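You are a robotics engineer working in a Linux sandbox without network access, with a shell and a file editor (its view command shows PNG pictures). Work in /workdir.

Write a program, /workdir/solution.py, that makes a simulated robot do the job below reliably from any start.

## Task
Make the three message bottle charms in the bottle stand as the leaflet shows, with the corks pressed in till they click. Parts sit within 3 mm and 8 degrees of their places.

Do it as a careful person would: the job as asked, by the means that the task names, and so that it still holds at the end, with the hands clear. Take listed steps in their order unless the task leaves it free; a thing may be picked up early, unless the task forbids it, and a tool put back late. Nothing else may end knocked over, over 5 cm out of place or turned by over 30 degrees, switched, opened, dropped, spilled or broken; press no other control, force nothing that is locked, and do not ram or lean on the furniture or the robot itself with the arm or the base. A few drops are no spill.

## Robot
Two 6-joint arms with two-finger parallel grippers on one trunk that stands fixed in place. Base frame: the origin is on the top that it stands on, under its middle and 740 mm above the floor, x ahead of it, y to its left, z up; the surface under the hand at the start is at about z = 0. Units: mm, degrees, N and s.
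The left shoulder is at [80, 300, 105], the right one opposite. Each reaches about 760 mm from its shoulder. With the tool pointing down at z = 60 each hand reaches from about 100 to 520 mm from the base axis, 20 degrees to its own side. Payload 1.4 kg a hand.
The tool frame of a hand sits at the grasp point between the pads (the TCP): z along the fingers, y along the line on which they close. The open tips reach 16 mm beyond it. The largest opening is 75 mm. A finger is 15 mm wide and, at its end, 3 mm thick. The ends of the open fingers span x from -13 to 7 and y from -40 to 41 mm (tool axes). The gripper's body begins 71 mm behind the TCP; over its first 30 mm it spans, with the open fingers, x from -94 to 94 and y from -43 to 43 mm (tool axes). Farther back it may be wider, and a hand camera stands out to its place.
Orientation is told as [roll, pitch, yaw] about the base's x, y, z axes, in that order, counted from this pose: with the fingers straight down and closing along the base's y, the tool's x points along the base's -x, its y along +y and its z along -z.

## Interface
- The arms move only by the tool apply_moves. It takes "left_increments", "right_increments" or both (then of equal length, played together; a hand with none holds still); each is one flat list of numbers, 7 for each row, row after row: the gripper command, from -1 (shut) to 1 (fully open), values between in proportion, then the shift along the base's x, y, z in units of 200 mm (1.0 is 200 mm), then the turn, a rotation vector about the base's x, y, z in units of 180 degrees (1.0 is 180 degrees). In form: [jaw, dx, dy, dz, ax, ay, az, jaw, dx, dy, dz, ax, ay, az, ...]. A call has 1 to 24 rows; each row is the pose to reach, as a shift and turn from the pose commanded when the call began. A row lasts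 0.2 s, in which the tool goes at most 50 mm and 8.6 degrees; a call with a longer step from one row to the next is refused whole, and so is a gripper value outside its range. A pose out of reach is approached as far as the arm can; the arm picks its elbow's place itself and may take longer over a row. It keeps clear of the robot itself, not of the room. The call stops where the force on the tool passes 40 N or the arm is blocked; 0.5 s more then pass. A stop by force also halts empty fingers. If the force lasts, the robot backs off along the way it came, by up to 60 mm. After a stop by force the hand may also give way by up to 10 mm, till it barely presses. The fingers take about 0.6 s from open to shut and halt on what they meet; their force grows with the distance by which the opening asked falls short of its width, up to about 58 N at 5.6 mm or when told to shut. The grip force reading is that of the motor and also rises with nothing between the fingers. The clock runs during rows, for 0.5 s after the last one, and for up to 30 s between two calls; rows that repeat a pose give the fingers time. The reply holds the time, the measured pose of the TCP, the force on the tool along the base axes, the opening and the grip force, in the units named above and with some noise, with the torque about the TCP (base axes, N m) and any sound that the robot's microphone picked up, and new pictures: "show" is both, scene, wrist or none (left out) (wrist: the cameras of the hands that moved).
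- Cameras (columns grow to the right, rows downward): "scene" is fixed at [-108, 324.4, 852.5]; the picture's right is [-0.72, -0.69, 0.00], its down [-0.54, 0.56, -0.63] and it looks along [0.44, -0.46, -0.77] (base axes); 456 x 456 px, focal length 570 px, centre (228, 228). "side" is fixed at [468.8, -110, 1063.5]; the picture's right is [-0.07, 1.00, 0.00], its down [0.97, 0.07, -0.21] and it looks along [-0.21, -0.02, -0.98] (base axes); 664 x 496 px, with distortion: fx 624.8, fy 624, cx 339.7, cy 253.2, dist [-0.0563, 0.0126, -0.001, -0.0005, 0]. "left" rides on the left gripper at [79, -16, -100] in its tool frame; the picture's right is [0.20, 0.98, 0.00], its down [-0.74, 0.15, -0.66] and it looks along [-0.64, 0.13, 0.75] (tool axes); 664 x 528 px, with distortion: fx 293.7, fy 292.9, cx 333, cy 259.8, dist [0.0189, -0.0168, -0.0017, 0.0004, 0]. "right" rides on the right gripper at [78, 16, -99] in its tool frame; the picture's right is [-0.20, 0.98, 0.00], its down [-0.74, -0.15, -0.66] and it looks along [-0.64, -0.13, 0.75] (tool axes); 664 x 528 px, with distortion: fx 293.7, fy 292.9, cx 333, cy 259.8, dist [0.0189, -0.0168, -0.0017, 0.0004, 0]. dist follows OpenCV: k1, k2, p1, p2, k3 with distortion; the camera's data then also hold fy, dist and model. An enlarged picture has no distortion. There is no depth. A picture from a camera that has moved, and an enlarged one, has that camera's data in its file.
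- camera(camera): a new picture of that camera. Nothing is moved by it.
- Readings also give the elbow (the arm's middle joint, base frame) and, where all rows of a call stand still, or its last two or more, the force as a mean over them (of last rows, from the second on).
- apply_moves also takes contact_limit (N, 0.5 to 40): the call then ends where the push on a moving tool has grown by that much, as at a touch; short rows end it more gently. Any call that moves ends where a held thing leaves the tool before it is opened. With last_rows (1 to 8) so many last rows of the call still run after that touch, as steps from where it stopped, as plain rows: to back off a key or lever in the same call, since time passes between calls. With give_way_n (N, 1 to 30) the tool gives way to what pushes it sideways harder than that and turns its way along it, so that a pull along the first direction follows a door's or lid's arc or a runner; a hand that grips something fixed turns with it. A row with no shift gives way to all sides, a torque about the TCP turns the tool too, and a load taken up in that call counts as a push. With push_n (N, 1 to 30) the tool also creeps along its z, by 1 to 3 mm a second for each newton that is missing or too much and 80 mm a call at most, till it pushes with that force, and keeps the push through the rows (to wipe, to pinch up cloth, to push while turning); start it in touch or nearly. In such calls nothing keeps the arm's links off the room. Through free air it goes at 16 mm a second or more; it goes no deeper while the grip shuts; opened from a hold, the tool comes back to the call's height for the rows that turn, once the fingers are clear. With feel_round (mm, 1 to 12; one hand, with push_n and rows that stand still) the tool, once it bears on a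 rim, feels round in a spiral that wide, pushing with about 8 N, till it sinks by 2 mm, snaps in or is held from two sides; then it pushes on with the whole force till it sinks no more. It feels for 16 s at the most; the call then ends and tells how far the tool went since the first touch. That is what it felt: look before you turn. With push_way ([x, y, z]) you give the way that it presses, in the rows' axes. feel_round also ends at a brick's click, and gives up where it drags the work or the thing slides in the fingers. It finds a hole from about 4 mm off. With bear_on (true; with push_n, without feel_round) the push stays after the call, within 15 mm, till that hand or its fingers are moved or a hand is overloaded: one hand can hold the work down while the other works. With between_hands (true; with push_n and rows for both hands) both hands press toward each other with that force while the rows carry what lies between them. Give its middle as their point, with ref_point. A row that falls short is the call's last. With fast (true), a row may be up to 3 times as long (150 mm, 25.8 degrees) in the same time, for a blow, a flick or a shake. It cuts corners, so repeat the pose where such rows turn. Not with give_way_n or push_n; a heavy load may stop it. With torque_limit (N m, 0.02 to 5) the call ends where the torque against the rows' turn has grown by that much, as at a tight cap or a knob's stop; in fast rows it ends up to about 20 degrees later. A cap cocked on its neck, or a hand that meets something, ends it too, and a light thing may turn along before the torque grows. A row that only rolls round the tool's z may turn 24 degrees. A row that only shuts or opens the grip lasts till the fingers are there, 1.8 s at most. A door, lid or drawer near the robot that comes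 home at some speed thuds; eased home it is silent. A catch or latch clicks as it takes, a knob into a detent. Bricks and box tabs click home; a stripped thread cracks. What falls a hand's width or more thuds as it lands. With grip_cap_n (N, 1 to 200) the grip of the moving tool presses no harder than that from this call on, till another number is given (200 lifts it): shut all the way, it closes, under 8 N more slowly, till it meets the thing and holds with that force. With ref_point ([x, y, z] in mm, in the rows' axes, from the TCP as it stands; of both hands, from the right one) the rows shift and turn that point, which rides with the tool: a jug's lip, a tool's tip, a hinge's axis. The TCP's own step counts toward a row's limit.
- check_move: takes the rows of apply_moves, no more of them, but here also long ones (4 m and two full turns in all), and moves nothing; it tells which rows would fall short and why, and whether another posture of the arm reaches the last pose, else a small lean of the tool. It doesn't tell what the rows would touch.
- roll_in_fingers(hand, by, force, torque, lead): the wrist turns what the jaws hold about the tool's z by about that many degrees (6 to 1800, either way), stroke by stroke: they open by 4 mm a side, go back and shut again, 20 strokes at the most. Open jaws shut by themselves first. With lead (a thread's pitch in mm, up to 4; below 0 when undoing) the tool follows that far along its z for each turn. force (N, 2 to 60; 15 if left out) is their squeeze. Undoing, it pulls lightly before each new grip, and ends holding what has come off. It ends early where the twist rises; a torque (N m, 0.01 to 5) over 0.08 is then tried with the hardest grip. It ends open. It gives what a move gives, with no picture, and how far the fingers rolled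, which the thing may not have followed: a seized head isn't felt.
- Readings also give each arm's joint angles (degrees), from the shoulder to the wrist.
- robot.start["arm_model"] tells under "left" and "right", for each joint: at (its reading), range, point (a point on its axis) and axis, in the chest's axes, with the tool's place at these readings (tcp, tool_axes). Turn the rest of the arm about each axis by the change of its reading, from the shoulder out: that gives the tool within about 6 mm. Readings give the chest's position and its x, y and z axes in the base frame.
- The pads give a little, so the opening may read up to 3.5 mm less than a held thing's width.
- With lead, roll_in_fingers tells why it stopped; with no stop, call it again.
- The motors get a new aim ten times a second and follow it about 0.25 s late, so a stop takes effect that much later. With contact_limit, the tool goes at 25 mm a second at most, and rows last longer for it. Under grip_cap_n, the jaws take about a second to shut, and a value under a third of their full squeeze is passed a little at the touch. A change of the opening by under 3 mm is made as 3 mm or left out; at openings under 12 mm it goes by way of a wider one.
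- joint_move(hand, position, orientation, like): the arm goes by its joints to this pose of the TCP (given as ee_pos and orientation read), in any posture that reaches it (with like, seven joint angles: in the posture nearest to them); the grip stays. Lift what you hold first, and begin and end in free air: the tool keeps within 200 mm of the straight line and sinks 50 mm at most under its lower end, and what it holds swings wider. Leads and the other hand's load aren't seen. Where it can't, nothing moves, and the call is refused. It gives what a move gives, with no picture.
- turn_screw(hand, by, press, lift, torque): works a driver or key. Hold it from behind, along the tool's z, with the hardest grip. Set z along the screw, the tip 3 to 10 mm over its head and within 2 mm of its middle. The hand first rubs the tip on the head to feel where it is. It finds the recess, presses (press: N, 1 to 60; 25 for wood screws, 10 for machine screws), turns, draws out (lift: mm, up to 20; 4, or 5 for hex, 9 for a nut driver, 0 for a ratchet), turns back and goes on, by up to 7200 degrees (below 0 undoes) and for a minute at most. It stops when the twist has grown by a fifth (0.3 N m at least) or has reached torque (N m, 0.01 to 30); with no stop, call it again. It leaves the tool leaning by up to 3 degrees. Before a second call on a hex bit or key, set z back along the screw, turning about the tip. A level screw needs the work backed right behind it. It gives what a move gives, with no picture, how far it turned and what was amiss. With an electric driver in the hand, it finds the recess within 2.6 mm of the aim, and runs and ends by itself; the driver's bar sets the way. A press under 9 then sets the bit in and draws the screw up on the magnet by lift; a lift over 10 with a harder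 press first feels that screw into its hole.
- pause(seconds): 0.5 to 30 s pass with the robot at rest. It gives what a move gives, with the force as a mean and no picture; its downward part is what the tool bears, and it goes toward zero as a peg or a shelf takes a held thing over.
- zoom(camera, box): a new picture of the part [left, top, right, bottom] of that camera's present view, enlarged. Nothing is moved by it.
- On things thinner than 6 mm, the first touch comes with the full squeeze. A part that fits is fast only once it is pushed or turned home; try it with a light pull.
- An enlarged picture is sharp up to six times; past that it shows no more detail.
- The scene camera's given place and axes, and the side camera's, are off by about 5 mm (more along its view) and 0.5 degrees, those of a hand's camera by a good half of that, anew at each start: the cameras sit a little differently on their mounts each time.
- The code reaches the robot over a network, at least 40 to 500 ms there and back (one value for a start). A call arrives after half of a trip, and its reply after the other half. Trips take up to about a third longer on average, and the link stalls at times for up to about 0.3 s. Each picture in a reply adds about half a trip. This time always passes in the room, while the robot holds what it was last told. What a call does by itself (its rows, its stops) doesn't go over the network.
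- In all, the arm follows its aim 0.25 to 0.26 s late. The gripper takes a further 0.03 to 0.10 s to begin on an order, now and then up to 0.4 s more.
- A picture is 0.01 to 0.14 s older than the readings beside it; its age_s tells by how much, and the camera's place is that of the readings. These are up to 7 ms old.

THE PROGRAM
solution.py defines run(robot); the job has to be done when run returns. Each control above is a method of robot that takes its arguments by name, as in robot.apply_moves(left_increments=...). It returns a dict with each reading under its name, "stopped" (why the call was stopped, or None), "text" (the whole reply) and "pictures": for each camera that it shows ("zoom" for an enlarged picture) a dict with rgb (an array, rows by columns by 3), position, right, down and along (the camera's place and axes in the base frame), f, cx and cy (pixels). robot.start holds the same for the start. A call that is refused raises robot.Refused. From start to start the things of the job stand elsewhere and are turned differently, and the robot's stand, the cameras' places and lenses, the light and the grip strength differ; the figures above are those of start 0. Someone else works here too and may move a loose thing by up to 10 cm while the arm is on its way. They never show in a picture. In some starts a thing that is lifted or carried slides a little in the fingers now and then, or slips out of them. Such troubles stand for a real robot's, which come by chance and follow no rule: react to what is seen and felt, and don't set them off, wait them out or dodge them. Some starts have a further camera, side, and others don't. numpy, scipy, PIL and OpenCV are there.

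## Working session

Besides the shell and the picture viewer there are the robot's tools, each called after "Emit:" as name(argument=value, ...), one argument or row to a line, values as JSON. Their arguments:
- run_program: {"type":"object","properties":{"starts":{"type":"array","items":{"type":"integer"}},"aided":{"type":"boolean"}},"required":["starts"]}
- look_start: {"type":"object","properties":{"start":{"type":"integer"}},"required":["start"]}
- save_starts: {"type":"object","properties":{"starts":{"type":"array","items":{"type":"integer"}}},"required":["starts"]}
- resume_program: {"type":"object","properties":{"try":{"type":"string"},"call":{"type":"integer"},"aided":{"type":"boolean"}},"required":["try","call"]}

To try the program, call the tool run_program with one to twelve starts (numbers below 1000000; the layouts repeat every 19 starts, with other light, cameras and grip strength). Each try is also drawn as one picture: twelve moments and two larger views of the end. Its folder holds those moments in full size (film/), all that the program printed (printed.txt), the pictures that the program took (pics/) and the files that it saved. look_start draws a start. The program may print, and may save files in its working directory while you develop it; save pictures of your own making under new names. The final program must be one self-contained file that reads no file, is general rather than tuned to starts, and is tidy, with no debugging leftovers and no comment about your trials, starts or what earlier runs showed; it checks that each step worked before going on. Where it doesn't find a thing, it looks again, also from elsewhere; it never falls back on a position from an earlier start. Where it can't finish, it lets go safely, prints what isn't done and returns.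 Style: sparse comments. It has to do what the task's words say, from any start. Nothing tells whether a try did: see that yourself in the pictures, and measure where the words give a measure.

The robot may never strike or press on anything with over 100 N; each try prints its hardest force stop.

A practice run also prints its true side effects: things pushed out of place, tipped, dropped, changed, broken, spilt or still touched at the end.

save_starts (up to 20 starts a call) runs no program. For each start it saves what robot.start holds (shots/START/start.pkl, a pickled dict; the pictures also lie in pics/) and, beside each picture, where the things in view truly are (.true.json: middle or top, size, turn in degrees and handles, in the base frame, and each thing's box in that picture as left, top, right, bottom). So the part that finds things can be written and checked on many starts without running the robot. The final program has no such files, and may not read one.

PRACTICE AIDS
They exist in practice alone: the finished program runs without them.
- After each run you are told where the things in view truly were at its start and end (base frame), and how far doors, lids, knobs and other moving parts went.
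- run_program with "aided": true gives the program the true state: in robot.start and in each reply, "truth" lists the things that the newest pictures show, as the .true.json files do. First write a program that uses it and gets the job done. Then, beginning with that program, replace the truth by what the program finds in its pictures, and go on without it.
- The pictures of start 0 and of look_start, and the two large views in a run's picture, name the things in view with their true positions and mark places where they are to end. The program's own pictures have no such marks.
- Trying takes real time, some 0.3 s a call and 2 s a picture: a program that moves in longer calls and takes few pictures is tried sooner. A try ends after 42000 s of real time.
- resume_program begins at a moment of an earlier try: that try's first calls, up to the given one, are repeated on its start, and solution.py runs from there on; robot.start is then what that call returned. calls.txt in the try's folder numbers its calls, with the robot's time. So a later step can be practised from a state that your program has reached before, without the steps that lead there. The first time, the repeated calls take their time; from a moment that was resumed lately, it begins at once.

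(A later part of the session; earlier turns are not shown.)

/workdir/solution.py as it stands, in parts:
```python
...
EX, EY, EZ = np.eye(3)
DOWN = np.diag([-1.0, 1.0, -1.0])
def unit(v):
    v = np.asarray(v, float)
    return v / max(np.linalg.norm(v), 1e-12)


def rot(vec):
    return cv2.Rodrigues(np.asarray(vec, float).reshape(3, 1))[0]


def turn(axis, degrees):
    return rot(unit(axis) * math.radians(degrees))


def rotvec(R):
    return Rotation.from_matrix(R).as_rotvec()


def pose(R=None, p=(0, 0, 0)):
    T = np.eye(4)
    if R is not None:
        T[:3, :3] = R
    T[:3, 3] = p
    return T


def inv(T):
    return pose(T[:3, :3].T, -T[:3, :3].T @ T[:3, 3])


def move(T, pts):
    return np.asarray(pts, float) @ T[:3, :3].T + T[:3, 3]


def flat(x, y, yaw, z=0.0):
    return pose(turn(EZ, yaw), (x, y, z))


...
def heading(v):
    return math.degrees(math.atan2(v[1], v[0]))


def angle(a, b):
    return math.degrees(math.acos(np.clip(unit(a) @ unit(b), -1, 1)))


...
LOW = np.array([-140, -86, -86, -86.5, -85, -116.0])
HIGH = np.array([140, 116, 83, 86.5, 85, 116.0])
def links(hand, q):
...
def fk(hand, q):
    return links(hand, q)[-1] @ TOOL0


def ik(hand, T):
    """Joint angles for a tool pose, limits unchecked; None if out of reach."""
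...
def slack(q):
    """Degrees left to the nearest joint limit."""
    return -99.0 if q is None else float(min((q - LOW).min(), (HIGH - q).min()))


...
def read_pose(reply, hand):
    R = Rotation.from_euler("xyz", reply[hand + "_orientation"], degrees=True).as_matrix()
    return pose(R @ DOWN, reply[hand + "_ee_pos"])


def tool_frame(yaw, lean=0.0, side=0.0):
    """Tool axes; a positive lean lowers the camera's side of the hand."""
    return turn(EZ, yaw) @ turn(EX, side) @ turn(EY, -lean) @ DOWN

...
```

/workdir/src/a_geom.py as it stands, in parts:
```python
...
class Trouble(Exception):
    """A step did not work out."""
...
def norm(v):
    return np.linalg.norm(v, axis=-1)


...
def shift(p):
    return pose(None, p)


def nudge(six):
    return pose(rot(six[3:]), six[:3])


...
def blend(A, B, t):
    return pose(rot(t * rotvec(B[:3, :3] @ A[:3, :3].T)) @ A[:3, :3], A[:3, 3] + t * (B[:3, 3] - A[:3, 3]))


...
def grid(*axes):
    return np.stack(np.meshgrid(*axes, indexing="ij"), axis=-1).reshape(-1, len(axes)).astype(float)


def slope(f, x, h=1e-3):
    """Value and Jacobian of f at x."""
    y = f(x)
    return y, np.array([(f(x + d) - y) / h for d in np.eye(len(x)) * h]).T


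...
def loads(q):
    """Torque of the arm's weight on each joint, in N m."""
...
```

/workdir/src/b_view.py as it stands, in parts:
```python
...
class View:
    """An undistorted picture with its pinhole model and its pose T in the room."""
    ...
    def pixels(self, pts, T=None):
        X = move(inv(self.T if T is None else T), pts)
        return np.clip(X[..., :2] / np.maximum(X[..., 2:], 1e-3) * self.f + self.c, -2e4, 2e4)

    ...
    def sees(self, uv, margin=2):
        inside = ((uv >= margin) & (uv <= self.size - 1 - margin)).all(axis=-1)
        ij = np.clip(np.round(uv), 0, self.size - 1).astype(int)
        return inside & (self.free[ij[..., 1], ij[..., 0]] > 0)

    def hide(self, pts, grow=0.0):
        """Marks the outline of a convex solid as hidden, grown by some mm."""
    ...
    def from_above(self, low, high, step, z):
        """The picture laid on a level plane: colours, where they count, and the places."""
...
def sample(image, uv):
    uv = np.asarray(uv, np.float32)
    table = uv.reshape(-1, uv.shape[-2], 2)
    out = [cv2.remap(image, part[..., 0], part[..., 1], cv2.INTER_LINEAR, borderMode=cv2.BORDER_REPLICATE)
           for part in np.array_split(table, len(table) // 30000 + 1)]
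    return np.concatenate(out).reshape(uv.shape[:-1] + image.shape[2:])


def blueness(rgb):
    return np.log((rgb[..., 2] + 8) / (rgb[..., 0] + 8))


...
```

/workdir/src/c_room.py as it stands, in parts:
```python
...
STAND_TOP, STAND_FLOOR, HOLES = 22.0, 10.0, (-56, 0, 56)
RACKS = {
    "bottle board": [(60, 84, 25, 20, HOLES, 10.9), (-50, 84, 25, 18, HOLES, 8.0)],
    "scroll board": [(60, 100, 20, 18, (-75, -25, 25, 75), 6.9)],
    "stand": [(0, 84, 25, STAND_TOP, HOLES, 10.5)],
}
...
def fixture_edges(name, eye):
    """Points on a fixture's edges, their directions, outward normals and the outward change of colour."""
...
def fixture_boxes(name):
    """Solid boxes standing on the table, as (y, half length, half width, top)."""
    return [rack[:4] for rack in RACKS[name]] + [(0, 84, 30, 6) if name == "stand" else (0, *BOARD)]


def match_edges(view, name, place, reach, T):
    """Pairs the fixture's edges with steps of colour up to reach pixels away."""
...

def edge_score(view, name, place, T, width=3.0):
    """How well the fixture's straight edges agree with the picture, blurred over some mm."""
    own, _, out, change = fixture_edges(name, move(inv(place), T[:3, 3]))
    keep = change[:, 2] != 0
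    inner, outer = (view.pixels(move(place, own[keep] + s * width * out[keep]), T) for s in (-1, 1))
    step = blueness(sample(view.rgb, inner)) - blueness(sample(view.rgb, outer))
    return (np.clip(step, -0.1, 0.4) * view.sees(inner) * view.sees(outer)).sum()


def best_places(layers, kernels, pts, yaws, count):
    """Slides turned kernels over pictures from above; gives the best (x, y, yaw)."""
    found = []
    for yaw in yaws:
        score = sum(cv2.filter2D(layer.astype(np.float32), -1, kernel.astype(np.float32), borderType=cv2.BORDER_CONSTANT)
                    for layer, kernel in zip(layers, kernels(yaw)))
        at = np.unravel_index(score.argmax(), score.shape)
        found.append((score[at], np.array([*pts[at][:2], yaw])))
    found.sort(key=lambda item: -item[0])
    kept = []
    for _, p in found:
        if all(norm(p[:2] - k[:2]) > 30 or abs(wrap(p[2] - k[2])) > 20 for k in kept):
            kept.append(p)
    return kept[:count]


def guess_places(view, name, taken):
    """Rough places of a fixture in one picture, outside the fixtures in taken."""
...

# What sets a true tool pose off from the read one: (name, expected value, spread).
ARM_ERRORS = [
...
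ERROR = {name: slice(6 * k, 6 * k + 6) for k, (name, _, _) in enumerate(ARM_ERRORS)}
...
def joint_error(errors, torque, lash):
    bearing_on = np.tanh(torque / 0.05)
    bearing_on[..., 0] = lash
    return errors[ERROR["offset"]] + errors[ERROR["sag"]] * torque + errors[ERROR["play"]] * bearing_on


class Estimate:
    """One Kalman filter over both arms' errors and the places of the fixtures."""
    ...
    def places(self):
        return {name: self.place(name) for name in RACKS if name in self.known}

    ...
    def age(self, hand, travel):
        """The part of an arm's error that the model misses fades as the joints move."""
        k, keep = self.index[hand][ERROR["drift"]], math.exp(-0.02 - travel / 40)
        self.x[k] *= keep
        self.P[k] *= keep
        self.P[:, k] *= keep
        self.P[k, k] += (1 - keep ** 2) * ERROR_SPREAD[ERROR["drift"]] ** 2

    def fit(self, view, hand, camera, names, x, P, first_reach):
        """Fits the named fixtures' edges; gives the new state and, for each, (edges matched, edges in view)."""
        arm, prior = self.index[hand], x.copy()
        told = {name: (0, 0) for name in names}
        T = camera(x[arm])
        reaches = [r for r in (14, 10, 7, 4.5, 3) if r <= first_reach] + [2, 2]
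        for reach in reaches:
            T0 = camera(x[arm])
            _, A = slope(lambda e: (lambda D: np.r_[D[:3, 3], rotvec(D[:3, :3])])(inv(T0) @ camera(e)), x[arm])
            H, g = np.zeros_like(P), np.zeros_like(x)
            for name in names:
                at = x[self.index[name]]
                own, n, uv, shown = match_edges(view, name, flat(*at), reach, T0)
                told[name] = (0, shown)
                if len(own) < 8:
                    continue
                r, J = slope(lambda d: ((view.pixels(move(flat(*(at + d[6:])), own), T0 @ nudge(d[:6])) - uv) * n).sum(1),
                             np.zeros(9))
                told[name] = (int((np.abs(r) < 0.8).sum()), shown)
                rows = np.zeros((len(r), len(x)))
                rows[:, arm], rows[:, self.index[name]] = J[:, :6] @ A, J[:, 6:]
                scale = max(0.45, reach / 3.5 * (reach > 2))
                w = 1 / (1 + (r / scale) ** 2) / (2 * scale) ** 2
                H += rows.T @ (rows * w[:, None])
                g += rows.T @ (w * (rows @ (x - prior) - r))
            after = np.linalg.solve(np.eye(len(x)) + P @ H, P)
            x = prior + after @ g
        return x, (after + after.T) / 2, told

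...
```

```bash
cd /workdir; python3 - <<'E'
s=open('src/c_room.py').read()
s=s[:s.index('    def fit(self, view')]+'''    def sensitivity(self, hand, camera, x):
        """The camera's pose, and how it shifts and turns with each of the arm's errors."""
        T = camera(x[self.index[hand]])
        back = inv(T)

        def change(errors):
            D = back @ camera(errors)
            return np.r_[D[:3, 3], rotvec(D[:3, :3])]

        return T, slope(change, x[self.index[hand]])[1]

    def rows(self, view, hand, name, x, T, A, own):
        """Pixels of a fixture's points, and their Jacobian over the whole state."""
        at = x[self.index[name]]
        uv, J = slope(lambda d: view.pixels(move(flat(*(at + d[6:])), own), T @ nudge(d[:6])).ravel(), np.zeros(9))
        rows = np.zeros((len(uv), len(x)))
        rows[:, self.index[hand]], rows[:, self.index[name]] = J[:, :6] @ A, J[:, 6:]
        return uv.reshape(-1, 2), rows.reshape(len(own), 2, -1)

    def doubt(self, view, hand, camera, names):
        """Largest spread, in pixels, of where the fixtures are expected."""
        T, A = self.sensitivity(hand, camera, self.x)
        spread = [0.0]
        for name in names:
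            own = grid([-80, 0, 80], [0] if name == "stand" else [-100, 0, 100], [15])
            uv, rows = self.rows(view, hand, name, self.x, T, A, own)
            spread += [math.sqrt(np.trace(r @ self.P @ r.T)) for r in rows[view.sees(uv)]]
        return max(spread)

    def fit(self, view, hand, camera, names, prior, P, reach, x):
        """Fits fixtures' edges from x on; gives the state, its covariance and each one's (edges matched, in view)."""
        tally = {}
        for reach in [r for r in (14, 10, 7, 4.5, 3) if r <= reach] + [2, 2]:
            T, A = self.sensitivity(hand, camera, x)
            H, g = np.zeros_like(P), np.zeros_like(x)
            scale = reach / 3.5 if reach > 2 else 0.45
            for name in names:
                own, n, seen, shown = match_edges(view, name, flat(*x[self.index[name]]), reach, T)
                tally[name] = (0, shown)
                if len(own) >= 8:
                    uv, rows = self.rows(view, hand, name, x, T, A, own)
                    r, rows = ((uv - seen) * n).sum(1), np.einsum("ij,ijk->ik", n, rows)
                    tally[name] = (int((np.abs(r) < 0.8).sum()), shown)
                    w = 1 / (1 + (r / scale) ** 2) / (2 * scale) ** 2
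                    H += rows.T @ (rows * w[:, None])
                    g += rows.T @ (w * (rows @ (x - prior) - r))
            after = np.linalg.solve(np.eye(len(x)) + P @ H, P)
            x = prior + after @ g
        return x, (after + after.T) / 2, tally

    def aimed(self, view, hand, camera, names):
        """The state with the camera's direction searched coarsely, for an arm that is little known yet."""
        arm = self.index[hand]
        T, A = self.sensitivity(hand, camera, self.x)
        turns = grid(np.arange(-7, 7.1, 1.0), np.arange(-7, 7.1, 1.0), np.arange(-4, 4.1, 2.0))
        scores = sum(felt_score(view, name, self.place(name), [T @ pose(rot(t)) for t in turns]) for name in names)
        C = self.P[:, arm] @ A.T
        want = np.r_[0, 0, 0, turns[np.argmax(scores)]]
        return self.x + C @ np.linalg.solve(A @ C[arm] + np.diag([1, 1, 1, 0.01, 0.01, 0.01]), want)

    def update(self, view, hand, camera):
        """Takes in a wide picture; gives the fixtures that matched and those that are not where they were."""
        names, lost, share = list(self.places()), [], {}
        while names:
            doubt = self.doubt(view, hand, camera, names)
            boards = [name for name in names if name != "stand"]
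            start = self.aimed(view, hand, camera, boards) if doubt > 7 and boards else self.x
            x, P, tally = self.fit(view, hand, camera, names, self.x, self.P, 3 + 3 * doubt, start)
            share = {name: good / shown for name, (good, shown) in tally.items() if shown > 70}
            worst = min(share, key=share.get, default=None)
            if worst is None or share[worst] > 0.3:
                if share:
                    self.x, self.P = x, P
                break
            names.remove(worst)
            del share[worst]
            lost.append(worst)
        view.T = camera(self[hand])
        return list(share), lost

    def find(self, view, hand, camera, name):
        """Looks for a fixture anywhere in a wide picture."""
        taken = {other: place for other, place in self.places().items() if other != name}
        k, best = self.index[name], (0.0, None, None)
        for guess in guess_places(view, name, taken):
            prior, P = self.x.copy(), self.P.copy()
            prior[k], P[k], P[:, k] = guess, 0, 0
            P[k, k] = np.square([30, 30, 10])
            x = prior
            for _ in range(2):
                x, after, tally = self.fit(view, hand, camera, [name], prior, P, 4.5 if name == "stand" else 14, x)
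            good, shown = tally[name]
            holes = move(flat(*x[k]), grid([-75, -56, 0, 56, 75], [0], [STAND_TOP]))
            whole = view.sees(view.pixels(holes)).all() if name == "stand" else shown > 220
            if whole and good / max(shown, 1) > best[0]:
                best = (good / shown, x, after)
        if best[0] < (0.4 if name == "stand" else 0.6):
            return False
        _, self.x, self.P = best
        self.known.add(name)
        view.T = camera(self[hand])
        return True
'''
a=s.index('def edge_score'); b=s.index('def best_places')
s=s[:a]+'''def felt_score(view, name, place, cameras):
    """For each camera pose, how well the outline of a board's felt agrees with the picture."""
    own, _, out, change = fixture_edges(name, EZ * 500)
    keep = change[:, 2] != 0
    inner, outer = (view.pixels(move(place, own[keep] + s * out[keep]), np.array(cameras)) for s in (-3, 3))
    step = blueness(sample(view.rgb, inner)) - blueness(sample(view.rgb, outer))
    return (np.clip(step, -0.1, 0.4) * view.sees(inner) * view.sees(outer)).sum(1)


'''+s[b:]
a=s.index('# What sets a true')
s=s[:a]+'''def find_leaflet(views, places):
    """The middle and direction of the leaflet's lower edge, with y pointing behind it."""
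    votes = 0.0
    for view in views:
        rgb, valid, pts = view.from_above((250, -750), (800, 350), 4.0, 0.0)
        for name, place in places.items():
            valid &= (np.abs(move(inv(place), pts)[..., :2]) > np.add(fixture_boxes(name)[-1][1:3], 6)).any(-1)
        if valid.sum() > 500:
            near = view.from_above((100, -650), (400, 150), 8.0, 0.0)
            wood = np.percentile(blueness(near[0])[near[1]], 30) if near[1].sum() > 100 else -0.55
            votes = votes + np.clip((blueness(rgb) - wood - 0.28) / 0.1, -1, 1) * valid
    span = np.arange(-260, 261, 4.0)
    around = np.dstack([*np.meshgrid(span, span), np.zeros((len(span),) * 2)])

    def edge(yaw):
        x, y, _ = np.moveaxis(around @ turn(EZ, yaw), -1, 0)
        sheet = np.clip(np.minimum(210 - np.abs(x), y) / 4, -1, 1)
        return (sheet * (np.abs(y) < 22) * (np.abs(x) < 255),)

    return flat(*best_places((np.clip(votes, -2, 2),), edge, pts, np.arange(-130, -49, 1.0), 1)[0])


'''+s[a:]
open('src/c_room.py','w').write(s)
E
cat > src/d_arm.py <<'E'


# ---------------------------------------------------------------- arms

def slab(*sections):
    """Corners of a solid given by sections (z, x from, x to, y from, y to)."""
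    return np.array([(x, y, z) for z, x0, x1, y0, y1 in sections for x in (x0, x1) for y in (y0, y1)], float)


def skin(corners, step):
    """Points along the edges and across the faces of a solid of two sections."""
    a, b, c = (np.linspace(0, 1, int(norm(corners[k] - corners[0]) / step) + 2) for k in (4, 2, 1))
    t = grid(a, b, c)
    t = t[((t == 0) | (t == 1)).any(1)]
    weights = np.prod([np.where(grid([0, 1], [0, 1], [0, 1])[:, k], t[:, k:k + 1], 1 - t[:, k:k + 1]) for k in range(3)], axis=0)
    return weights @ corners


# A finger's sections, with y counted outward from its pad.
FINGER = [(16, -13, 2, 0, 3), (0, -22, 7, 0, 6), (-20, -40, 3, 0, 16), (-48, -66, -2, 0, 30), (-71, -80, -8, 0, 30)]
BODY = [slab((-71, -94, 6, -46, 46), (-103, -94, 6, -46, 46)), slab((-103, -76, -12, -32, 32), (-170, -76, -12, -32, 32))]
FULL_OPENING = 75.0


def fingers(opening):
    solids = [slab(a, b) + (0, opening / 2, 0) for a, b in zip(FINGER, FINGER[1:])]
    return solids + [solid * (1, -1, 1) for solid in solids]


# Balls on the wrist and the forearm, as (link, centre with all joints at zero, radius).
ARM_BALLS = ([(3, (339, 0, z), 42) for z in (470, 500)] + [(3, (300, 0, 440), 42), (2, (265, 0, 429), 48)]
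             + [(2, (x, 0, 429), 38) for x in (80, 140, 200)] + [(2, (20, 0, 369), 60)])
UPPER_BALLS = [(1, (20, 0, z), 42) for z in (170, 235, 300)] + [(0, (10, 0, z), 52) for z in (40, 100)]


class Arm:
    """One arm: its commands, its readings, and the true poses behind them."""

    def __init__(self, robot, hand, estimate):
        self.robot, self.hand, self.estimate = robot, hand, estimate
        self.side = 1 if hand == "left" else -1
        self.base = shift((60, 300 * self.side, 0))
        self.reply, self.jaw, self.lash, self.travelled = robot.start, 1.0, 0.0, 0.0
        self.command = read_pose(robot.start, hand)
        self.q = ik(inv(self.base) @ self.command)
        self.mount, self.mount_count = inv(self.command) @ View(robot.start["pictures"][hand]).told, 1
        block = self.mount[:3, 3] + (4, 0, -14)
        self.camera_points = np.vstack([block + grid(*[(-17, 17)] * 3), np.linspace(block, (-10, block[1], -125), 6)])

    @property
    def errors(self):
        return self.estimate[self.hand]

    @property
    def opening(self):
        return self.reply[self.hand + "_gripper_width"]

    @property
    def force(self):
        return np.array(self.reply.get(self.hand + "_mean force", self.reply[self.hand + "_ft_force"]))

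    def foot(self, errors):
        return self.base @ nudge(errors[ERROR["foot"]])

    def true_pose(self, q, errors=None, torque=None):
        errors = self.errors if errors is None else errors
        q = q + joint_error(errors, loads(q) if torque is None else torque, self.lash)
        return self.foot(errors) @ fk(q) @ nudge(errors[ERROR["drift"]])

    def joints_for(self, T):
        """The readings at which the tool truly stands at T."""
        errors = self.errors
        q = ik(inv(self.foot(errors)) @ T @ inv(nudge(errors[ERROR["drift"]])))
        return q - joint_error(errors, loads(q - errors[ERROR["offset"]]), self.lash)

    @property
    def tool(self):
        return self.true_pose(self.q)

    @property
    def lens(self):
        """The camera's pose in the tool's frame."""
        return nudge(self.errors[ERROR["mount"]]) @ self.mount

    def shape(self, q, opening):
        """Points and radii that cover the hand and the forearm, for many sets of joint angles."""
        own = np.vstack([skin(solid, 7 if solid[:, 2].min() >= -20 else 24) for solid in fingers(opening)]
                        + [skin(solid, 34) for solid in BODY] + [self.camera_points])
        frames = [self.foot(self.errors) @ T for T in links(q + joint_error(self.errors, loads(q), 0.0))]
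        pts = [move(frames[5] @ TOOL, own)] + [move(frames[k], [centre]) for k, centre, _ in ARM_BALLS]
        spare = np.clip(-own[:, 2] * 0.08, 0, 7)
        return np.concatenate(pts, axis=1), np.r_[spare, [ball[2] for ball in ARM_BALLS]]

    def balls(self, which):
        frames = links(self.q)
        return [(move(self.base @ frames[k], centre), radius) for k, centre, radius in which]

    def note(self, reply):
        self.reply = reply
        self.arrive(ik(inv(self.base) @ read_pose(reply, self.hand)))

    def arrive(self, q):
        if np.isfinite(q).all():
            self.lash = float(np.clip(self.lash + (q[0] - self.q[0]) / 0.08, -1, 1))
            self.travelled += np.abs(q - self.q).max()
            self.q = q

    def follow(self, path, jaws=None, **options):
        """Plays rows of joint angles; gives the reason if the robot stopped them."""
        poses = self.base @ fk(np.array(path))
        jaws = [self.jaw] * len(poses) if jaws is None else jaws
        for k in range(0, len(poses), 24):
            rows = [[jaw, *(T[:3, 3] - self.command[:3, 3]) / 200, *rotvec(T[:3, :3] @ self.command[:3, :3].T) / 180]
                    for jaw, T in zip(jaws[k:k + 24], poses[k:k + 24])]
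            reply = self.robot.apply_moves(**{self.hand + "_increments": np.ravel(rows).tolist()}, **options)
            self.command, self.jaw = poses[k + len(rows) - 1], jaws[k + len(rows) - 1]
            if not reply["stopped"]:
                for q in path[k:k + len(rows)]:
                    if abs(q[0] - self.q[0]) > 0.5:
                        self.arrive(q)
            self.note(reply)
            if reply["stopped"]:
                self.command = read_pose(reply, self.hand)
                return reply["stopped"]
        return None

    @property
    def aim(self):
        """The joint angles that are commanded."""
        return ik(inv(self.base) @ self.command)

    def straight(self, T, step=20.0, start=None):
        """Joint angles along a straight line to a true pose."""
        A = self.true_pose(self.aim if start is None else start)
        far, turned = gap(A, T)
        n = int(max(far / step, turned / min(7.0, step / 2))) + 1
        return self.joints_for(np.array([blend(A, T, (k + 1) / n) for k in range(n)]))

    def line(self, T, step=20.0, rest=1, **options):
        path = self.straight(T, step)
        if slack(path).min() < -1:
            raise Trouble("a straight move is out of reach")
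        return self.follow([*path, *[path[-1]] * rest], **options)

    def swing(self, stops):
        """Goes through sets of joint angles, in rows as long as are allowed."""
        path, q = [], self.aim
        for goal in stops:
            n = 1
            while True:
                steps = np.linspace(q, goal, n + 1)
                poses = fk(steps)
                if all(far < 38 and turned < 7.8 for far, turned in map(gap, poses, poses[1:])):
                    break
                n += 1
            path += list(steps[1:])
            q = goal
        return self.follow(path + [q])

    def set_opening(self, mm, rows=3, **options):
        jaw = float(np.clip(2 * mm / FULL_OPENING - 1, -1, 1))
        return self.follow([self.aim] * rows, [jaw] * rows, **options)

    def mask(self, view):
        T = view.T @ inv(self.lens)
        for solid in fingers(self.opening) + BODY:
            view.hide(move(T, solid), 1.0)

    def picture(self):
        """A wide picture, and the camera's pose as a function of this arm's errors."""
        view = View(self.robot.camera(camera=self.hand)["pictures"][self.hand])
        self.mount_count += 1
        q = ik(inv(self.base) @ view.told @ inv(self.mount))
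        torque = loads(q)
        self.estimate.age(self.hand, self.travelled)
        self.travelled = 0.0

        def camera(errors):
            return self.true_pose(q, errors, torque) @ nudge(errors[ERROR["mount"]]) @ self.mount

        view.T = camera(self.errors)
        self.mask(view)
        return view, camera

    def enlarge(self, wide, pts, most=6.0):
        """An enlarged picture round some points of a wide one."""
        uv = wide.pixels(pts)
        half = np.clip(((uv.max(0) - uv.min(0)) / wide.size).max(), 1 / most, 1) * (wide.size - 1) / 2
        middle = np.clip((uv.max(0) + uv.min(0)) / 2, half, wide.size - 1 - half)
        box = np.round(np.r_[middle - half, middle + half]).astype(int).tolist()
        view = View(self.robot.zoom(camera=self.hand, box=box)["pictures"]["zoom"])
        view.T = wide.T @ inv(wide.told) @ view.told
        self.mask(view)
        return view
E
cat > src/e_cell.py <<'E'


# ---------------------------------------------------------------- finding ways

def box_distance(own, y, a, b, top):
    d = np.stack([np.abs(own[..., 0]) - a, np.abs(own[..., 1] - y) - b, own[..., 2] - top], axis=-1)
    return norm(np.maximum(d, 0)) + np.minimum(d.max(-1), 0)


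class Cell:
    """Both arms and what stands round them."""

    def __init__(self, robot):
        self.robot, self.estimate = robot, Estimate()
        self.arms = {hand: Arm(robot, hand, self.estimate) for hand in ("right", "left")}
        self.leaflet, self.parts = None, []
        self.random = np.random.default_rng(0)

    def ground(self, p):
        """Height of what stands at a place."""
        z = 0.0
        for name, place in self.estimate.places().items():
            own = move(inv(place), p)
            z = max([z] + [top for y, a, b, top in fixture_boxes(name) if abs(own[0]) < a and abs(own[1] - y) < b])
        return z

    def distance(self, pts, skip=()):
        """Distance from points to the nearest thing on the table."""
        shape, pts = pts.shape[:-1], pts.reshape(-1, 3)
        d = np.minimum(pts[:, 2], norm(pts[:, :2] - (10, 0)) - 65)
        if self.leaflet is None:
            return np.minimum(np.minimum(d, pts[:, 2] - 80), 0.9 * (400 - pts[:, 0]) + 0.45 * pts[:, 2]).reshape(shape)
        x, y, z = move(inv(self.leaflet), pts).T
        sheet = np.stack([np.abs(x) - 214, 0.45 * z - 0.89 * y - 1, z - 270], axis=-1)
        d = np.minimum(d, norm(np.maximum(sheet, 0)) + np.minimum(sheet.max(-1), 0))
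        low = pts[:, 2] < 150
        near, e = pts[low], d[low]
        for name, place in self.estimate.places().items():
            own = move(inv(place), near)
            for box in fixture_boxes(name):
                e = np.minimum(e, box_distance(own, *box))
        for part in self.parts:
            if part not in skip:
                close = np.abs(near - part.T[:3, 3]).max(1) < 110
                e[close] = np.minimum(e[close], part.distance(near[close]))
        d[low] = e
        return d.reshape(shape)

    def room_for(self, arm, q, opening, skip=(), carried=None):
        """Free room round the arm at each set of joint angles; far below zero where they are out of range."""
        q = np.asarray(q).reshape(-1, 6)
        room = np.full(len(q), -99.0)
        other = self.arms["left" if arm.hand == "right" else "right"]
        balls = other.balls(ARM_BALLS + UPPER_BALLS + [(5, (440, 0, 410), 115)]) + arm.balls(UPPER_BALLS[3:])
        for chunk in np.array_split(np.flatnonzero(slack(q) > 0), len(q) // 300 + 1):
            if len(chunk):
                pts, radii = arm.shape(q[chunk], opening)
                if carried is not None:
                    pts = np.concatenate([pts, move(arm.true_pose(q[chunk]), carried)], axis=1)
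                    radii = np.r_[radii, np.zeros(len(carried))]
                d = self.distance(pts, skip) - radii
                coarse = radii > 5
                for centre, radius in balls:
                    d[:, coarse] = np.minimum(d[:, coarse], norm(pts[:, coarse] - centre) - radius - radii[coarse])
                room[chunk] = np.minimum(d.min(1), self.room_from_itself(arm, q[chunk]))
        return room

    @staticmethod
    def room_from_itself(arm, q):
        frames = links(q)
        hand = move(frames[5] @ TOOL, np.vstack([arm.camera_points[:8], BODY[0], [(0, 0, 16)]]))
        own = [(k, centre, radius) for k, centre, radius in ARM_BALLS + UPPER_BALLS if k in (1, 2)]
        return np.min([norm(hand - move(frames[k], [centre])).min(1) - radius - 6 for k, centre, radius in own], axis=0)

    def way(self, arm, goal, skip=(), carried=None):
        """Sets of joint angles to go through, clear of everything."""
        start, opening = arm.aim, arm.opening
        ends = self.room_for(arm, [start, goal], opening, skip, carried)

        def clear(stops):
            q = np.vstack([np.linspace(a, b, int(np.abs(a - b).max() / 2.5) + 2) for a, b in zip([start] + stops, stops)])
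            tips = fk(q)[:, :3, 3]
            need = [min(end, 15) - 0.5 + 0.12 * np.maximum(np.abs(q - q[k]).max(1) * 2, norm(tips - tips[k]))
                    for end, k in zip(ends, (0, -1))]
            return (self.room_for(arm, q, opening, skip, carried) >= np.minimum(np.minimum(*need), 22)).all()

        def raised(q, by):
            T = arm.true_pose(q)
            for inward in (0, 0.5, 1.0):
                back = unit((arm.base[:3, 3] - T[:3, 3]) * (1, 1, 0)) * by * inward
                up = np.clip(arm.joints_for(shift(EZ * by + back) @ T), LOW + 1, HIGH - 1)
                if np.isfinite(up).all():
                    return up
            return q

        tries = [[goal]] + [[raised(start, a), raised(goal, b), goal] for a, b in ((30, 30), (70, 70), (0, 110), (110, 0), (120, 120))]
        for k in range(60):
            if k < len(tries):
                stops = tries[k]
            else:
                middle = np.clip((start + goal) / 2 + self.random.normal((0, -15, -10, 0, 0, 0), 18), LOW + 1, HIGH - 1)
                stops = [raised(start, self.random.uniform(10, 90)), middle, raised(goal, self.random.uniform(10, 90)), goal]
            if clear(stops):
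                return stops
        return None

    def travel(self, arm, goal, skip=(), carried=None):
        stops = self.way(arm, goal, skip, carried)
        if stops is None:
            raise Trouble("no free way for the " + arm.hand + " arm")
        stopped = arm.swing(stops)
        if stopped:
            raise Trouble("the " + arm.hand + " arm was stopped: " + stopped)

    def park(self, arm):
        goal = np.array([0, -25, -5, 75, 0, 0.0])
        if np.abs(arm.q - goal).max() > 3:
            self.travel(arm, goal)

    def look(self, arm):
        """A wide picture whose pose is fitted to the fixtures."""
        view, camera = arm.picture()
        view.matched, lost = self.estimate.update(view, arm.hand, camera)
        for name in RACKS:
            if name in lost or (name not in self.estimate.known and (name != "stand" or view.matched)):
                if self.estimate.find(view, arm.hand, camera, name):
                    view.matched.append(name)
        return view

    def viewpoints(self, arm, target, distance, slant=0.0, toward=None, unlike=()):
        """Joint angles from which the hand's camera has a point in plain view, best first."""
        rays = np.array([-turn(EZ, b) @ turn(EY, a) @ EZ for a in range(0, 61, 10) for b in range(0, 360, 30 if a else 360)])
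        rolls = turn(EZ, np.arange(0, 360, 15.0))
        sight = unit(arm.lens[:3, :3] @ (0, -0.42, 1))
        frames = []
        for ray in rays:
            level = Rotation.align_vectors([ray], [EZ])[0].as_matrix()
            R = level @ rolls @ Rotation.align_vectors([EZ], [sight])[0].as_matrix()
            frames.append(pose(R, np.asarray(target) - ray * distance - R @ arm.lens[:3, 3]))
        q, rays = arm.joints_for(np.concatenate(frames)), np.repeat(rays, len(rolls), axis=0)
        keep = slack(q) > 2
        q, rays = q[keep], rays[keep]
        cost = np.abs(angle(rays, -EZ) - slant) + 0.08 * np.abs(q - arm.q).max(1)
        if toward is not None:
            cost += 0.3 * angle(rays, toward)
        for seen in unlike:
            cost += 0.5 * np.maximum(70 - np.abs(q - seen).max(1), 0)
        q = q[np.argsort(cost)[:300]]
        return q[self.room_for(arm, q, arm.opening) > 20]

    def look_at(self, arm, target, distance, **options):
        for q in self.viewpoints(arm, target, distance, **options)[:4]:
            stops = self.way(arm, q)
            if stops is not None:
                stopped = arm.swing(stops)
                if stopped:
                    raise Trouble("the " + arm.hand + " arm was stopped: " + stopped)
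                return self.look(arm)
        return None

    def map_room(self):
        """Finds the boards, the stand and the leaflet, and calibrates both arms on them."""
        views = []
        tours = {"right": [(320, -480), (300, -250), (360, -20), (340, -400), (300, -200), (330, -600)],
                 "left": [(340, 40), (380, 120), (320, -40), (360, 20)]}
        self.park(self.arms["left"])
        for hand, targets in tours.items():
            arm, used = self.arms[hand], []
            for k, target in enumerate(targets * 2):
                if k >= len(targets) and len(self.estimate.known) == len(RACKS):
                    break
                view = self.look_at(arm, (*target, 0), 370 if k < 3 else 300, slant=10 * (k % 3), unlike=used)
                used.append(arm.q)
                if view is not None and view.matched:
                    views.append(view)
            self.park(arm)
        missing = set(RACKS) - self.estimate.known
        if missing:
            raise Trouble("not found: " + ", ".join(missing))
        self.leaflet = find_leaflet(views, self.estimate.places())
E
cat > src/x_dev.py <<'E'


import pickle, time, traceback
np.set_printoptions(precision=2, suppress=True, linewidth=200)
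DEV = dict(views=[], robot=None, n=0)
LOGF = open('log.txt', 'w')
def say(*a):
    print('[%d]' % DEV['n'], *a, file=LOGF, flush=True)
class Spy:
    def __init__(s, robot):
        s._r = robot; s.start = robot.start; s.Refused = robot.Refused; s.truth = {}
    def __getattr__(s, name):
        f = getattr(s._r, name)
        def call(**kw):
            r = f(**kw); DEV['n'] += 1
            if r.get('pictures'): DEV['pic'] = list(r['pictures'].values())[0]
            if r.get('truth'): DEV['truth'] = r['truth']
            if r.get('stopped'): say('STOP', r['stopped'])
            for l in r['text'].split('\n'):
                if 'sound' in l.lower() or 'click' in l.lower(): say('TEXT', l)
            return r
        return call
def keep(view, arm, tag):
    DEV['views'].append(dict(n=DEV['n'], tag=tag, hand=arm.hand, pic={k: v for k, v in DEV['pic'].items() if k != 'rgb'}, T=view.T.copy(), lens=arm.lens,
        opening=arm.opening, places=arm.estimate.places(), truth=DEV.get('truth'), q=arm.q.copy(), tool=arm.tool))
_look, _enlarge = Cell.look, Arm.enlarge
def look(self, arm):
    before = arm.tool @ arm.lens
    v = _look(self, arm); keep(v, arm, 'wide')
    say('look', arm.hand, arm.q.round(), v.matched, 'inno', np.array(gap(before, v.T)))
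    return v
def enlarge(self, wide, pts, most=6.0):
    v = _enlarge(self, wide, pts, most); keep(v, self, 'zoom'); return v
Cell.look, Arm.enlarge = look, enlarge
def finish():
    pickle.dump(DEV['views'], open('views.pkl', 'wb'))
E
cat > src/x_exp.py <<'E'

def run(robot):
    robot=Spy(robot)
    try:
        cell=Cell(robot); cell.map_room(); E=cell.estimate
        say({n:E[n] for n in RACKS}, cell.leaflet[:2,3], heading(cell.leaflet[:3,0]))
        R,L=cell.arms['right'],cell.arms['left']
        say(R.errors.reshape(6,6)); say(np.sqrt(np.diag(E.P))[36:72].reshape(6,6)); say(L.errors.reshape(6,6))
        cell.travel(L,L.joints_for(pose(tool_frame(-90,45),(300,150,130))))
        for yaw,op in ((0,75),(0,20),(90,20),(90,75),(45,20)):
            cell.travel(R,R.joints_for(pose(tool_frame(yaw),(310,-120,100))))
            R.set_opening(op,4)
            w=cell.look(L); L.enlarge(w,move(R.tool,grid([-100,100],[-60,60],[20,-190]))); DEV['views'][-1].update(other=R.tool,oop=R.opening,oq=R.q)
            L.enlarge(w,move(R.tool,grid([-40,20],[-25,25],[20,-30]))); DEV['views'][-1].update(other=R.tool,oop=R.opening,oq=R.q)
            w=cell.look(R); R.enlarge(w,move(R.tool,grid([0],[-42,42],[20,0])))
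    except Exception:
        say(traceback.format_exc()); print('CRASH')
    finish()
E
cat > build.sh <<'E'
#!/bin/bash
# usage: build.sh [extra src names]
cd /workdir; cat src/[a-w]_*.py $(for n in "$@"; do echo src/$n.py; done) > solution.py; python3 -m py_compile solution.py
E
chmod +x build.sh; ./build.sh x_dev x_exp
cat > fake.py <<'E'
# a kinematic stand-in for the robot, to catch slips in the code before a real try
import pickle,sys,os,time
os.makedirs('/tmp/fk',exist_ok=True); src=open('/workdir/solution.py').read(); st=pickle.load(open('/workdir/shots/1/start.pkl','rb')); os.chdir('/tmp/fk')
exec(src)
class Fake:
    Refused=KeyError
    def __init__(s): s.start=st; s.r=dict(st); s.T={h:read_pose(st,h) for h in('left','right')}; s.M={h:inv(s.T[h])@View(st['pictures'][h]).told for h in s.T}
    def apply_moves(s,**kw):
        for h in s.T:
            if h+'_increments' in kw:
                rows=np.reshape(kw[h+'_increments'],(-1,7)); assert len(rows)<=24 and np.isfinite(rows).all()
                P=[s.T[h]]+[pose(rot(r[4:]*180)@s.T[h][:3,:3],s.T[h][:3,3]+r[1:4]*200) for r in rows]
                assert all(a<=50 and b<=8.6 for a,b in map(gap,P,P[1:]))
                s.T[h]=P[-1]; s.r[h+'_ee_pos']=list(P[-1][:3,3]); s.r[h+'_orientation']=Rotation.from_matrix(P[-1][:3,:3]@DOWN).as_euler('xyz',degrees=True); s.r[h+'_gripper_width']=(rows[-1,0]+1)*37.5
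        return dict(s.r,pictures={})
    def camera(s,camera):
        p=dict(st['pictures'][camera]); C=s.T[camera]@s.M[camera]; p.update(position=C[:3,3],right=C[:3,0],down=C[:3,1],along=C[:3,2]); return dict(text='',stopped=None,pictures={camera:p})
    def zoom(s,camera,box): return dict(text='',stopped=None,pictures={'zoom':s.camera(camera)['pictures'][camera]})
t=time.time(); run(Fake()); print(open('log.txt').read()[-3000:],time.time()-t)
E
python3 fake.py
```

```text
CRASH
[3] look right [-68. -22.  14.  83. -23.  99.] [] inno [0. 0.]
[5] look right [  3.  10.  -4.  83. -39.  78.] [] inno [0. 0.]
[8] look right [  8.  -0.   8.  85.  18. -97.] [] inno [0. 0.]
[10] look right [ 70. -16.  27.  83.  28. -94.] [] inno [0. 0.]
[12] look right [-28.  19. -14.  78.  21. -26.] [] inno [0. 0.]
[14] look right [ -9.   3.   4.  84.  19. -98.] [] inno [0. 0.]
[16] look right [ 63. -12.  25.  82.  30. -21.] [] inno [0. 0.]
[18] look right [ 52.  23. -26.  83.  10.  -7.] [] inno [0. 0.]
[20] look right [-57.   3.  10.  81. -29.  29.] [] inno [0. 0.]
[22] look right [  0. -33.  31.  75. -12. 105.] ['scroll board'] inno [64.85 17.25]
[24] look right [-74.  25. -31.  81. -33.  26.] [] inno [0.04 0.01]
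[27] look left [-14.  -1.  -2.  82.  26. -90.] [] inno [0. 0.]
[30] look left [-56.  -7.   2.  83. -22. 110.] [] inno [0. 0.]
[32] look left [-70.   7. -14.  82. -16.  49.] [] inno [0. 0.]
[34] look left [-36.  14. -13.  74.   7. -20.] [] inno [0. 0.]
[36] look left [ -18.  -10.   23.   60.   23. -111.] [] inno [0. 0.]
[38] look left [-11.  18. -16.  84.  18. -24.] [] inno [0. 0.]
[40] look left [-34.  23. -21.  82.  18. -95.] [] inno [0. 0.]
[43] look left [-70.  16.  -6.  78. -27. 110.] [] inno [0. 0.]
[45] Traceback (most recent call last):
  File "<string>", line 976, in run
  File "<string>", line 934, in map_room
Trouble: not found: bottle board, stand

 22.53327775001526
```

Emit:
run_program(
  starts=[9,0],
)

```text
start 9: the program ran to its end; ended at 82 s after 60 calls; force stops 0; side effects: none; picture: runs/007_start9/film.png
truly, at the start (base frame, mm): charm bottle middle [317.0, -175.0, 29.0], turned -131.0 degrees; pink glass pearl middle [376.0, -594.0, 15.0], turned 17.0 degrees; blue paper scroll middle [388.0, -671.0, 23.0], turned 153.0 degrees; charm bottle middle [375.0, -175.0, 29.0], turned 145.0 degrees; yellow glass pearl middle [312.0, -672.0, 15.0], turned 18.0 degrees; green paper scroll middle [271.0, -663.0, 23.0], turned 152.0 degrees; charm bottle middle [246.0, 91.0, 37.0], turned 58.0 degrees; teal glass pearl middle [297.0, -615.0, 15.0], turned -122.0 degrees; red paper scroll middle [295.0, -461.0, 23.0], turned 12.0 degrees; cork stopper middle [345.0, 12.0, 18.0], turned -64.0 degrees; cork stopper middle [341.0, -59.0, 18.0], turned 138.0 degrees; cork stopper middle [238.0, 37.0, 18.0], turned 96.0 degrees; bottle charm leaflet middle [527.0, -297.0, 133.0], turned -90.0 degrees; floral fabric middle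 [287.0, 230.0, 24.0], its own corners [[220.0, 320.0, 5.0], [161.0, 224.0, 0.0], [300.0, 141.0, 26.0], [410.0, 143.0, 1.0]], 23% lying open; bottle stand middle [217.0, -297.0, 11.0], turned -90.0 degrees; scroll board middle [274.0, -557.0, 9.0], turned -90.0 degrees
truly, at the end (base frame, mm): charm bottle middle [317.0, -175.0, 29.0], turned -131.0 degrees; pink glass pearl middle [376.0, -594.0, 15.0], turned 17.0 degrees; blue paper scroll middle [388.0, -671.0, 23.0], turned 153.0 degrees; charm bottle middle [375.0, -175.0, 29.0], turned 145.0 degrees; yellow glass pearl middle [312.0, -672.0, 15.0], turned 18.0 degrees; green paper scroll middle [271.0, -663.0, 23.0], turned 152.0 degrees; charm bottle middle [246.0, 91.0, 37.0], turned 58.0 degrees; teal glass pearl middle [297.0, -615.0, 15.0], turned -122.0 degrees; red paper scroll middle [295.0, -461.0, 23.0], turned 12.0 degrees; cork stopper middle [345.0, 12.0, 18.0], turned -64.0 degrees; cork stopper middle [341.0, -59.0, 18.0], turned 138.0 degrees; cork stopper middle [238.0, 37.0, 18.0], turned 96.0 degrees; floral fabric middle [287.0, 230.0, 24.0], its own corners [[220.0, 320.0, 5.0], [161.0, 224.0, 0.0], [300.0, 141.0, 26.0], [410.0, 143.0, 1.0]], 23% lying open; bottle board middle [242.0, -23.0, 10.0], turned -94.0 degrees; bottle stand middle [217.0, -297.0, 11.0], turned -90.0 degrees; bottle charm leaflet middle [527.0, -297.0, 133.0], turned -90.0 degrees
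solution.py:979: RuntimeWarning: invalid value encountered in sqrt
  say(R.errors.reshape(6,6)); say(np.sqrt(np.diag(E.P))[36:72].reshape(6,6)); say(L.errors.reshape(6,6))

start 0: the program ran to its end; ended at 95 s after 61 calls; force stops 0; side effects: none; picture: runs/007_start0/film.png
truly, at the start (base frame, mm): charm bottle middle [416.0, 93.0, 37.0], turned -47.0 degrees; pink glass pearl middle [470.0, -383.0, 15.0], turned 142.0 degrees; blue paper scroll middle [360.0, -462.0, 23.0], turned -90.0 degrees; charm bottle middle [331.0, 181.0, 37.0], turned -79.0 degrees; yellow glass pearl middle [403.0, -343.0, 15.0], turned 149.0 degrees; green paper scroll middle [477.0, -412.0, 23.0], turned -156.0 degrees; charm bottle middle [331.0, 110.0, 37.0], turned 0.0 degrees; teal glass pearl middle [389.0, -444.0, 15.0], turned -115.0 degrees; red paper scroll middle [373.0, -517.0, 23.0], turned -116.0 degrees; cork stopper middle [321.0, -46.0, 18.0], turned 30.0 degrees; cork stopper middle [391.0, -34.0, 18.0], turned 21.0 degrees; cork stopper middle [410.0, 163.0, 18.0], turned 0.0 degrees; floral fabric middle [387.0, 330.0, 24.0], its own corners [[320.0, 420.0, 5.0], [261.0, 324.0, 0.0], [400.0, 241.0, 26.0], [510.0, 243.0, 1.0]], 23% lying open; black glass pearl middle [309.0, -438.0, 18.0], turned -90.0 degrees; scroll board middle [359.0, -462.0, 9.0], turned -90.0 degrees; purple paper scroll middle [419.0, -487.0, 23.0], turned -90.0 degrees
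truly, at the end (base frame, mm): charm bottle middle [416.0, 93.0, 37.0], turned -47.0 degrees; pink glass pearl middle [470.0, -383.0, 15.0], turned 142.0 degrees; blue paper scroll middle [360.0, -462.0, 23.0], turned -90.0 degrees; charm bottle middle [331.0, 181.0, 37.0], turned -79.0 degrees; yellow glass pearl middle [403.0, -343.0, 15.0], turned 149.0 degrees; green paper scroll middle [477.0, -412.0, 23.0], turned -156.0 degrees; charm bottle middle [331.0, 110.0, 37.0], turned 0.0 degrees; teal glass pearl middle [389.0, -444.0, 15.0], turned -115.0 degrees; red paper scroll middle [373.0, -517.0, 23.0], turned -116.0 degrees; cork stopper middle [321.0, -46.0, 18.0], turned 30.0 degrees; cork stopper middle [391.0, -34.0, 18.0], turned 21.0 degrees; cork stopper middle [410.0, 163.0, 18.0], turned 0.0 degrees; bottle stand middle [317.0, -197.0, 11.0], turned -90.0 degrees; bottle board middle [306.0, 68.0, 10.0], turned -94.0 degrees; floral fabric middle [387.0, 330.0, 24.0], its own corners [[320.0, 420.0, 5.0], [261.0, 324.0, 0.0], [400.0, 241.0, 26.0], [510.0, 243.0, 1.0]], 23% lying open; bottle charm leaflet middle [624.0, -248.0, 133.0], turned -90.0 degrees
solution.py:979: RuntimeWarning: invalid value encountered in sqrt
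  say(R.errors.reshape(6,6)); say(np.sqrt(np.diag(E.P))[36:72].reshape(6,6)); say(L.errors.reshape(6,6))
```

```bash
cd /workdir; for d in $(ls -d runs/* | tail -2); do echo $d; cat $d/log.txt; done
```

```text
runs/007_start0
[3] look right [-67. -21.  14.  83. -23.  99.] ['scroll board', 'stand'] inno [3.64 4.28]
[5] look right [ -8. -45.  23.  84. -11.  95.] ['scroll board', 'stand'] inno [6.86 3.9 ]
[7] look right [  9.  11.  -9.  81. -34.  49.] ['stand', 'bottle board'] inno [4.78 0.56]
[9] look right [  9.  -1.  10.  82.  18. -99.] ['scroll board', 'stand'] inno [4.41 0.96]
[11] look right [ 70. -16.  29.  79.  26. -97.] ['bottle board', 'stand'] inno [2.07 0.43]
[14] look right [-60.  27. -30.  84. -12.  25.] ['scroll board'] inno [1.35 0.18]
[17] look left [-14.  -1.  -3.  82.  25. -91.] ['bottle board'] inno [12.2   2.02]
[20] look left [-60.  -1.  -1.  85. -25. 104.] ['bottle board', 'stand'] inno [3.73 0.28]
[22] look left [-70.   6. -13.  80. -15.  47.] ['bottle board', 'stand'] inno [2.44 0.14]
[24] look left [-35.  16. -15.  73.   8. -21.] ['bottle board', 'stand'] inno [1.35 0.43]
[25] {'bottle board': array([298.46,  69.1 , -94.21]), 'scroll board': array([ 351.51, -462.18,  -89.86]), 'stand': array([ 309.57, -196.39,  -90.07])} [ 526. -254.] -90.0
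[25] [[ 0.18  0.01  0.22  2.14  0.83  3.46]
 [ 0.    0.07  0.08  0.15  0.6   0.  ]
 [-0.04  0.    0.    0.15  0.09  0.11]
 [ 6.42  0.36  0.05  0.09 -1.23 -0.  ]
 [ 5.06  0.72 -5.84 -0.12 -0.46  0.11]
 [ 0.23  0.13 -0.19 -0.01  0.05 -0.05]]
[25] [[0.43 0.13 0.41 0.33 0.04 0.35]
 [0.   0.01 0.04 0.09 0.14 0.  ]
 [0.02 0.   0.   0.06 0.04 0.05]
 [6.32 4.16 1.4  0.04 0.09  nan]
 [0.41 0.41 0.96 0.06 0.08 0.34]
 [0.27 0.28 0.27 0.06 0.06 0.05]]
[25] [[-0.37  0.05  0.5   0.31 -1.05  1.62]
 [ 0.    0.04  0.05  0.25  0.43  0.  ]
 [-0.05  0.    0.    0.15  0.06  0.12]
 [-0.74 -0.78  2.31  0.02 -0.87  0.  ]
 [ 5.33 -0.12 -1.92  0.09  0.16  0.07]
 [ 0.3  -0.32  0.01  0.02  0.03  0.13]]
[29] look left [-13.  -8.  25.  58.  45.  69.] ['bottle board', 'stand'] inno [2.44 0.56]
[32] look right [32. 15.  3. 69. -1. 28.] ['bottle board', 'scroll board', 'stand'] inno [0.78 0.22]
[36] look left [-13.  -8.  25.  58.  45.  69.] ['bottle board', 'stand'] inno [0.7  0.21]
[39] look right [32. 16.  3. 69. -1. 28.] ['bottle board', 'scroll board', 'stand'] inno [0.62 0.07]
[43] look left [-13.  -8.  25.  58.  45.  69.] ['bottle board', 'stand'] inno [0.72 0.21]
[46] look right [ 42.  14.   5.  69.  -2. -51.] ['bottle board', 'stand'] inno [0.88 0.12]
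[50] look left [-13.  -8.  25.  58.  45.  69.] ['bottle board', 'stand'] inno [0.78 0.21]
[53] look right [ 42.  14.   5.  69.  -2. -52.] ['bottle board', 'stand'] inno [0.33 0.18]
[57] look left [-13.  -8.  25.  58.  45.  69.] ['bottle board', 'stand'] inno [0.85 0.21]
[60] look right [ 37.  17.   1.  70.  -1. -12.] ['bottle board', 'stand'] inno [0.82 0.11]
runs/007_start9
[3] look right [-68. -21.  14.  83. -23.  99.] ['scroll board', 'stand'] inno [1.44 1.48]
[5] look right [  3.  10.  -3.  81. -39.  78.] ['bottle board'] inno [2.26 0.72]
[8] look right [  8.  -1.   8.  83.  18. -96.] ['bottle board', 'scroll board', 'stand'] inno [1.23 1.68]
[10] look right [ 70. -16.  27.  81.  26. -93.] ['bottle board', 'stand'] inno [2.   0.25]
[13] look right [-72.  27. -24.  84. -25.  31.] ['scroll board'] inno [1.03 0.27]
[16] look left [-14.  -1.  -2.  82.  25. -90.] ['bottle board'] inno [10.06  1.34]
[19] look left [-54.  -7.   3.  81. -21. 113.] ['bottle board'] inno [4.82 0.58]
[21] look left [-70.   7. -13.  80. -16.  50.] ['bottle board', 'stand'] inno [4.48 0.23]
[23] look left [-26.  21. -19.  79.  16. -38.] ['bottle board'] inno [1.02 0.3 ]
[24] {'bottle board': array([237.81, -25.63, -93.7 ]), 'scroll board': array([ 270.03, -560.22,  -89.96]), 'stand': array([ 213.13, -299.59,  -90.  ])} [ 426. -302.] -90.0
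[24] [[-0.04  0.37 -0.15  1.99  0.66 -1.14]
 [ 0.    0.05  0.05  0.27  0.45  0.  ]
 [-0.07  0.    0.    0.15  0.1   0.11]
 [ 7.97 -0.42 -0.99 -0.16 -1.12 -0.  ]
 [ 2.63  1.65 -0.46 -0.24  0.15 -0.05]
 [ 0.17 -0.04  0.07  0.02  0.03 -0.02]]
[24] [[0.46 0.15 0.56 0.48 0.05 0.35]
 [0.   0.01 0.04 0.09 0.13 0.  ]
 [0.02 0.   0.   0.06 0.04 0.05]
 [6.33 4.17 2.12 0.04 0.09  nan]
 [0.5  0.4  1.03 0.06 0.08 0.34]
 [0.28 0.28 0.28 0.06 0.06 0.05]]
[24] [[-0.28  0.19  0.05 -0.38 -0.3  -1.57]
 [ 0.    0.05  0.05  0.24  0.44  0.  ]
 [-0.07  0.    0.    0.15  0.08  0.11]
 [-2.33 -0.04  3.57  0.   -0.8   0.  ]
 [ 6.   -1.65 -1.78  0.45  0.18 -0.03]
 [ 0.29 -0.13 -0.    0.01  0.05  0.04]]
[28] look left [-14.  -8.  26.  58.  44.  71.] ['bottle board'] inno [2.76 0.2 ]
[31] look right [32. 15.  3. 69. -1. 33.] ['bottle board', 'stand'] inno [0.19 0.1 ]
[35] look left [-14.  -8.  26.  58.  44.  71.] ['bottle board'] inno [0.63 0.05]
[38] look right [32. 15.  3. 70. -1. 33.] ['bottle board', 'stand'] inno [0.46 0.1 ]
[42] look left [-14.  -8.  26.  58.  44.  71.] ['bottle board'] inno [0.63 0.06]
[45] look right [ 42.  13.   5.  69.  -2. -46.] ['bottle board'] inno [0.48 0.16]
[49] look left [-14.  -8.  26.  58.  44.  71.] ['bottle board'] inno [0.67 0.07]
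[52] look right [ 42.  13.   5.  69.  -2. -47.] ['bottle board'] inno [0.8  0.11]
[56] look left [-14.  -8.  26.  58.  44.  71.] ['bottle board'] inno [0.72 0.08]
[59] look right [37. 17.  1. 70. -1. -7.] ['bottle board'] inno [1.35 0.2 ]
```

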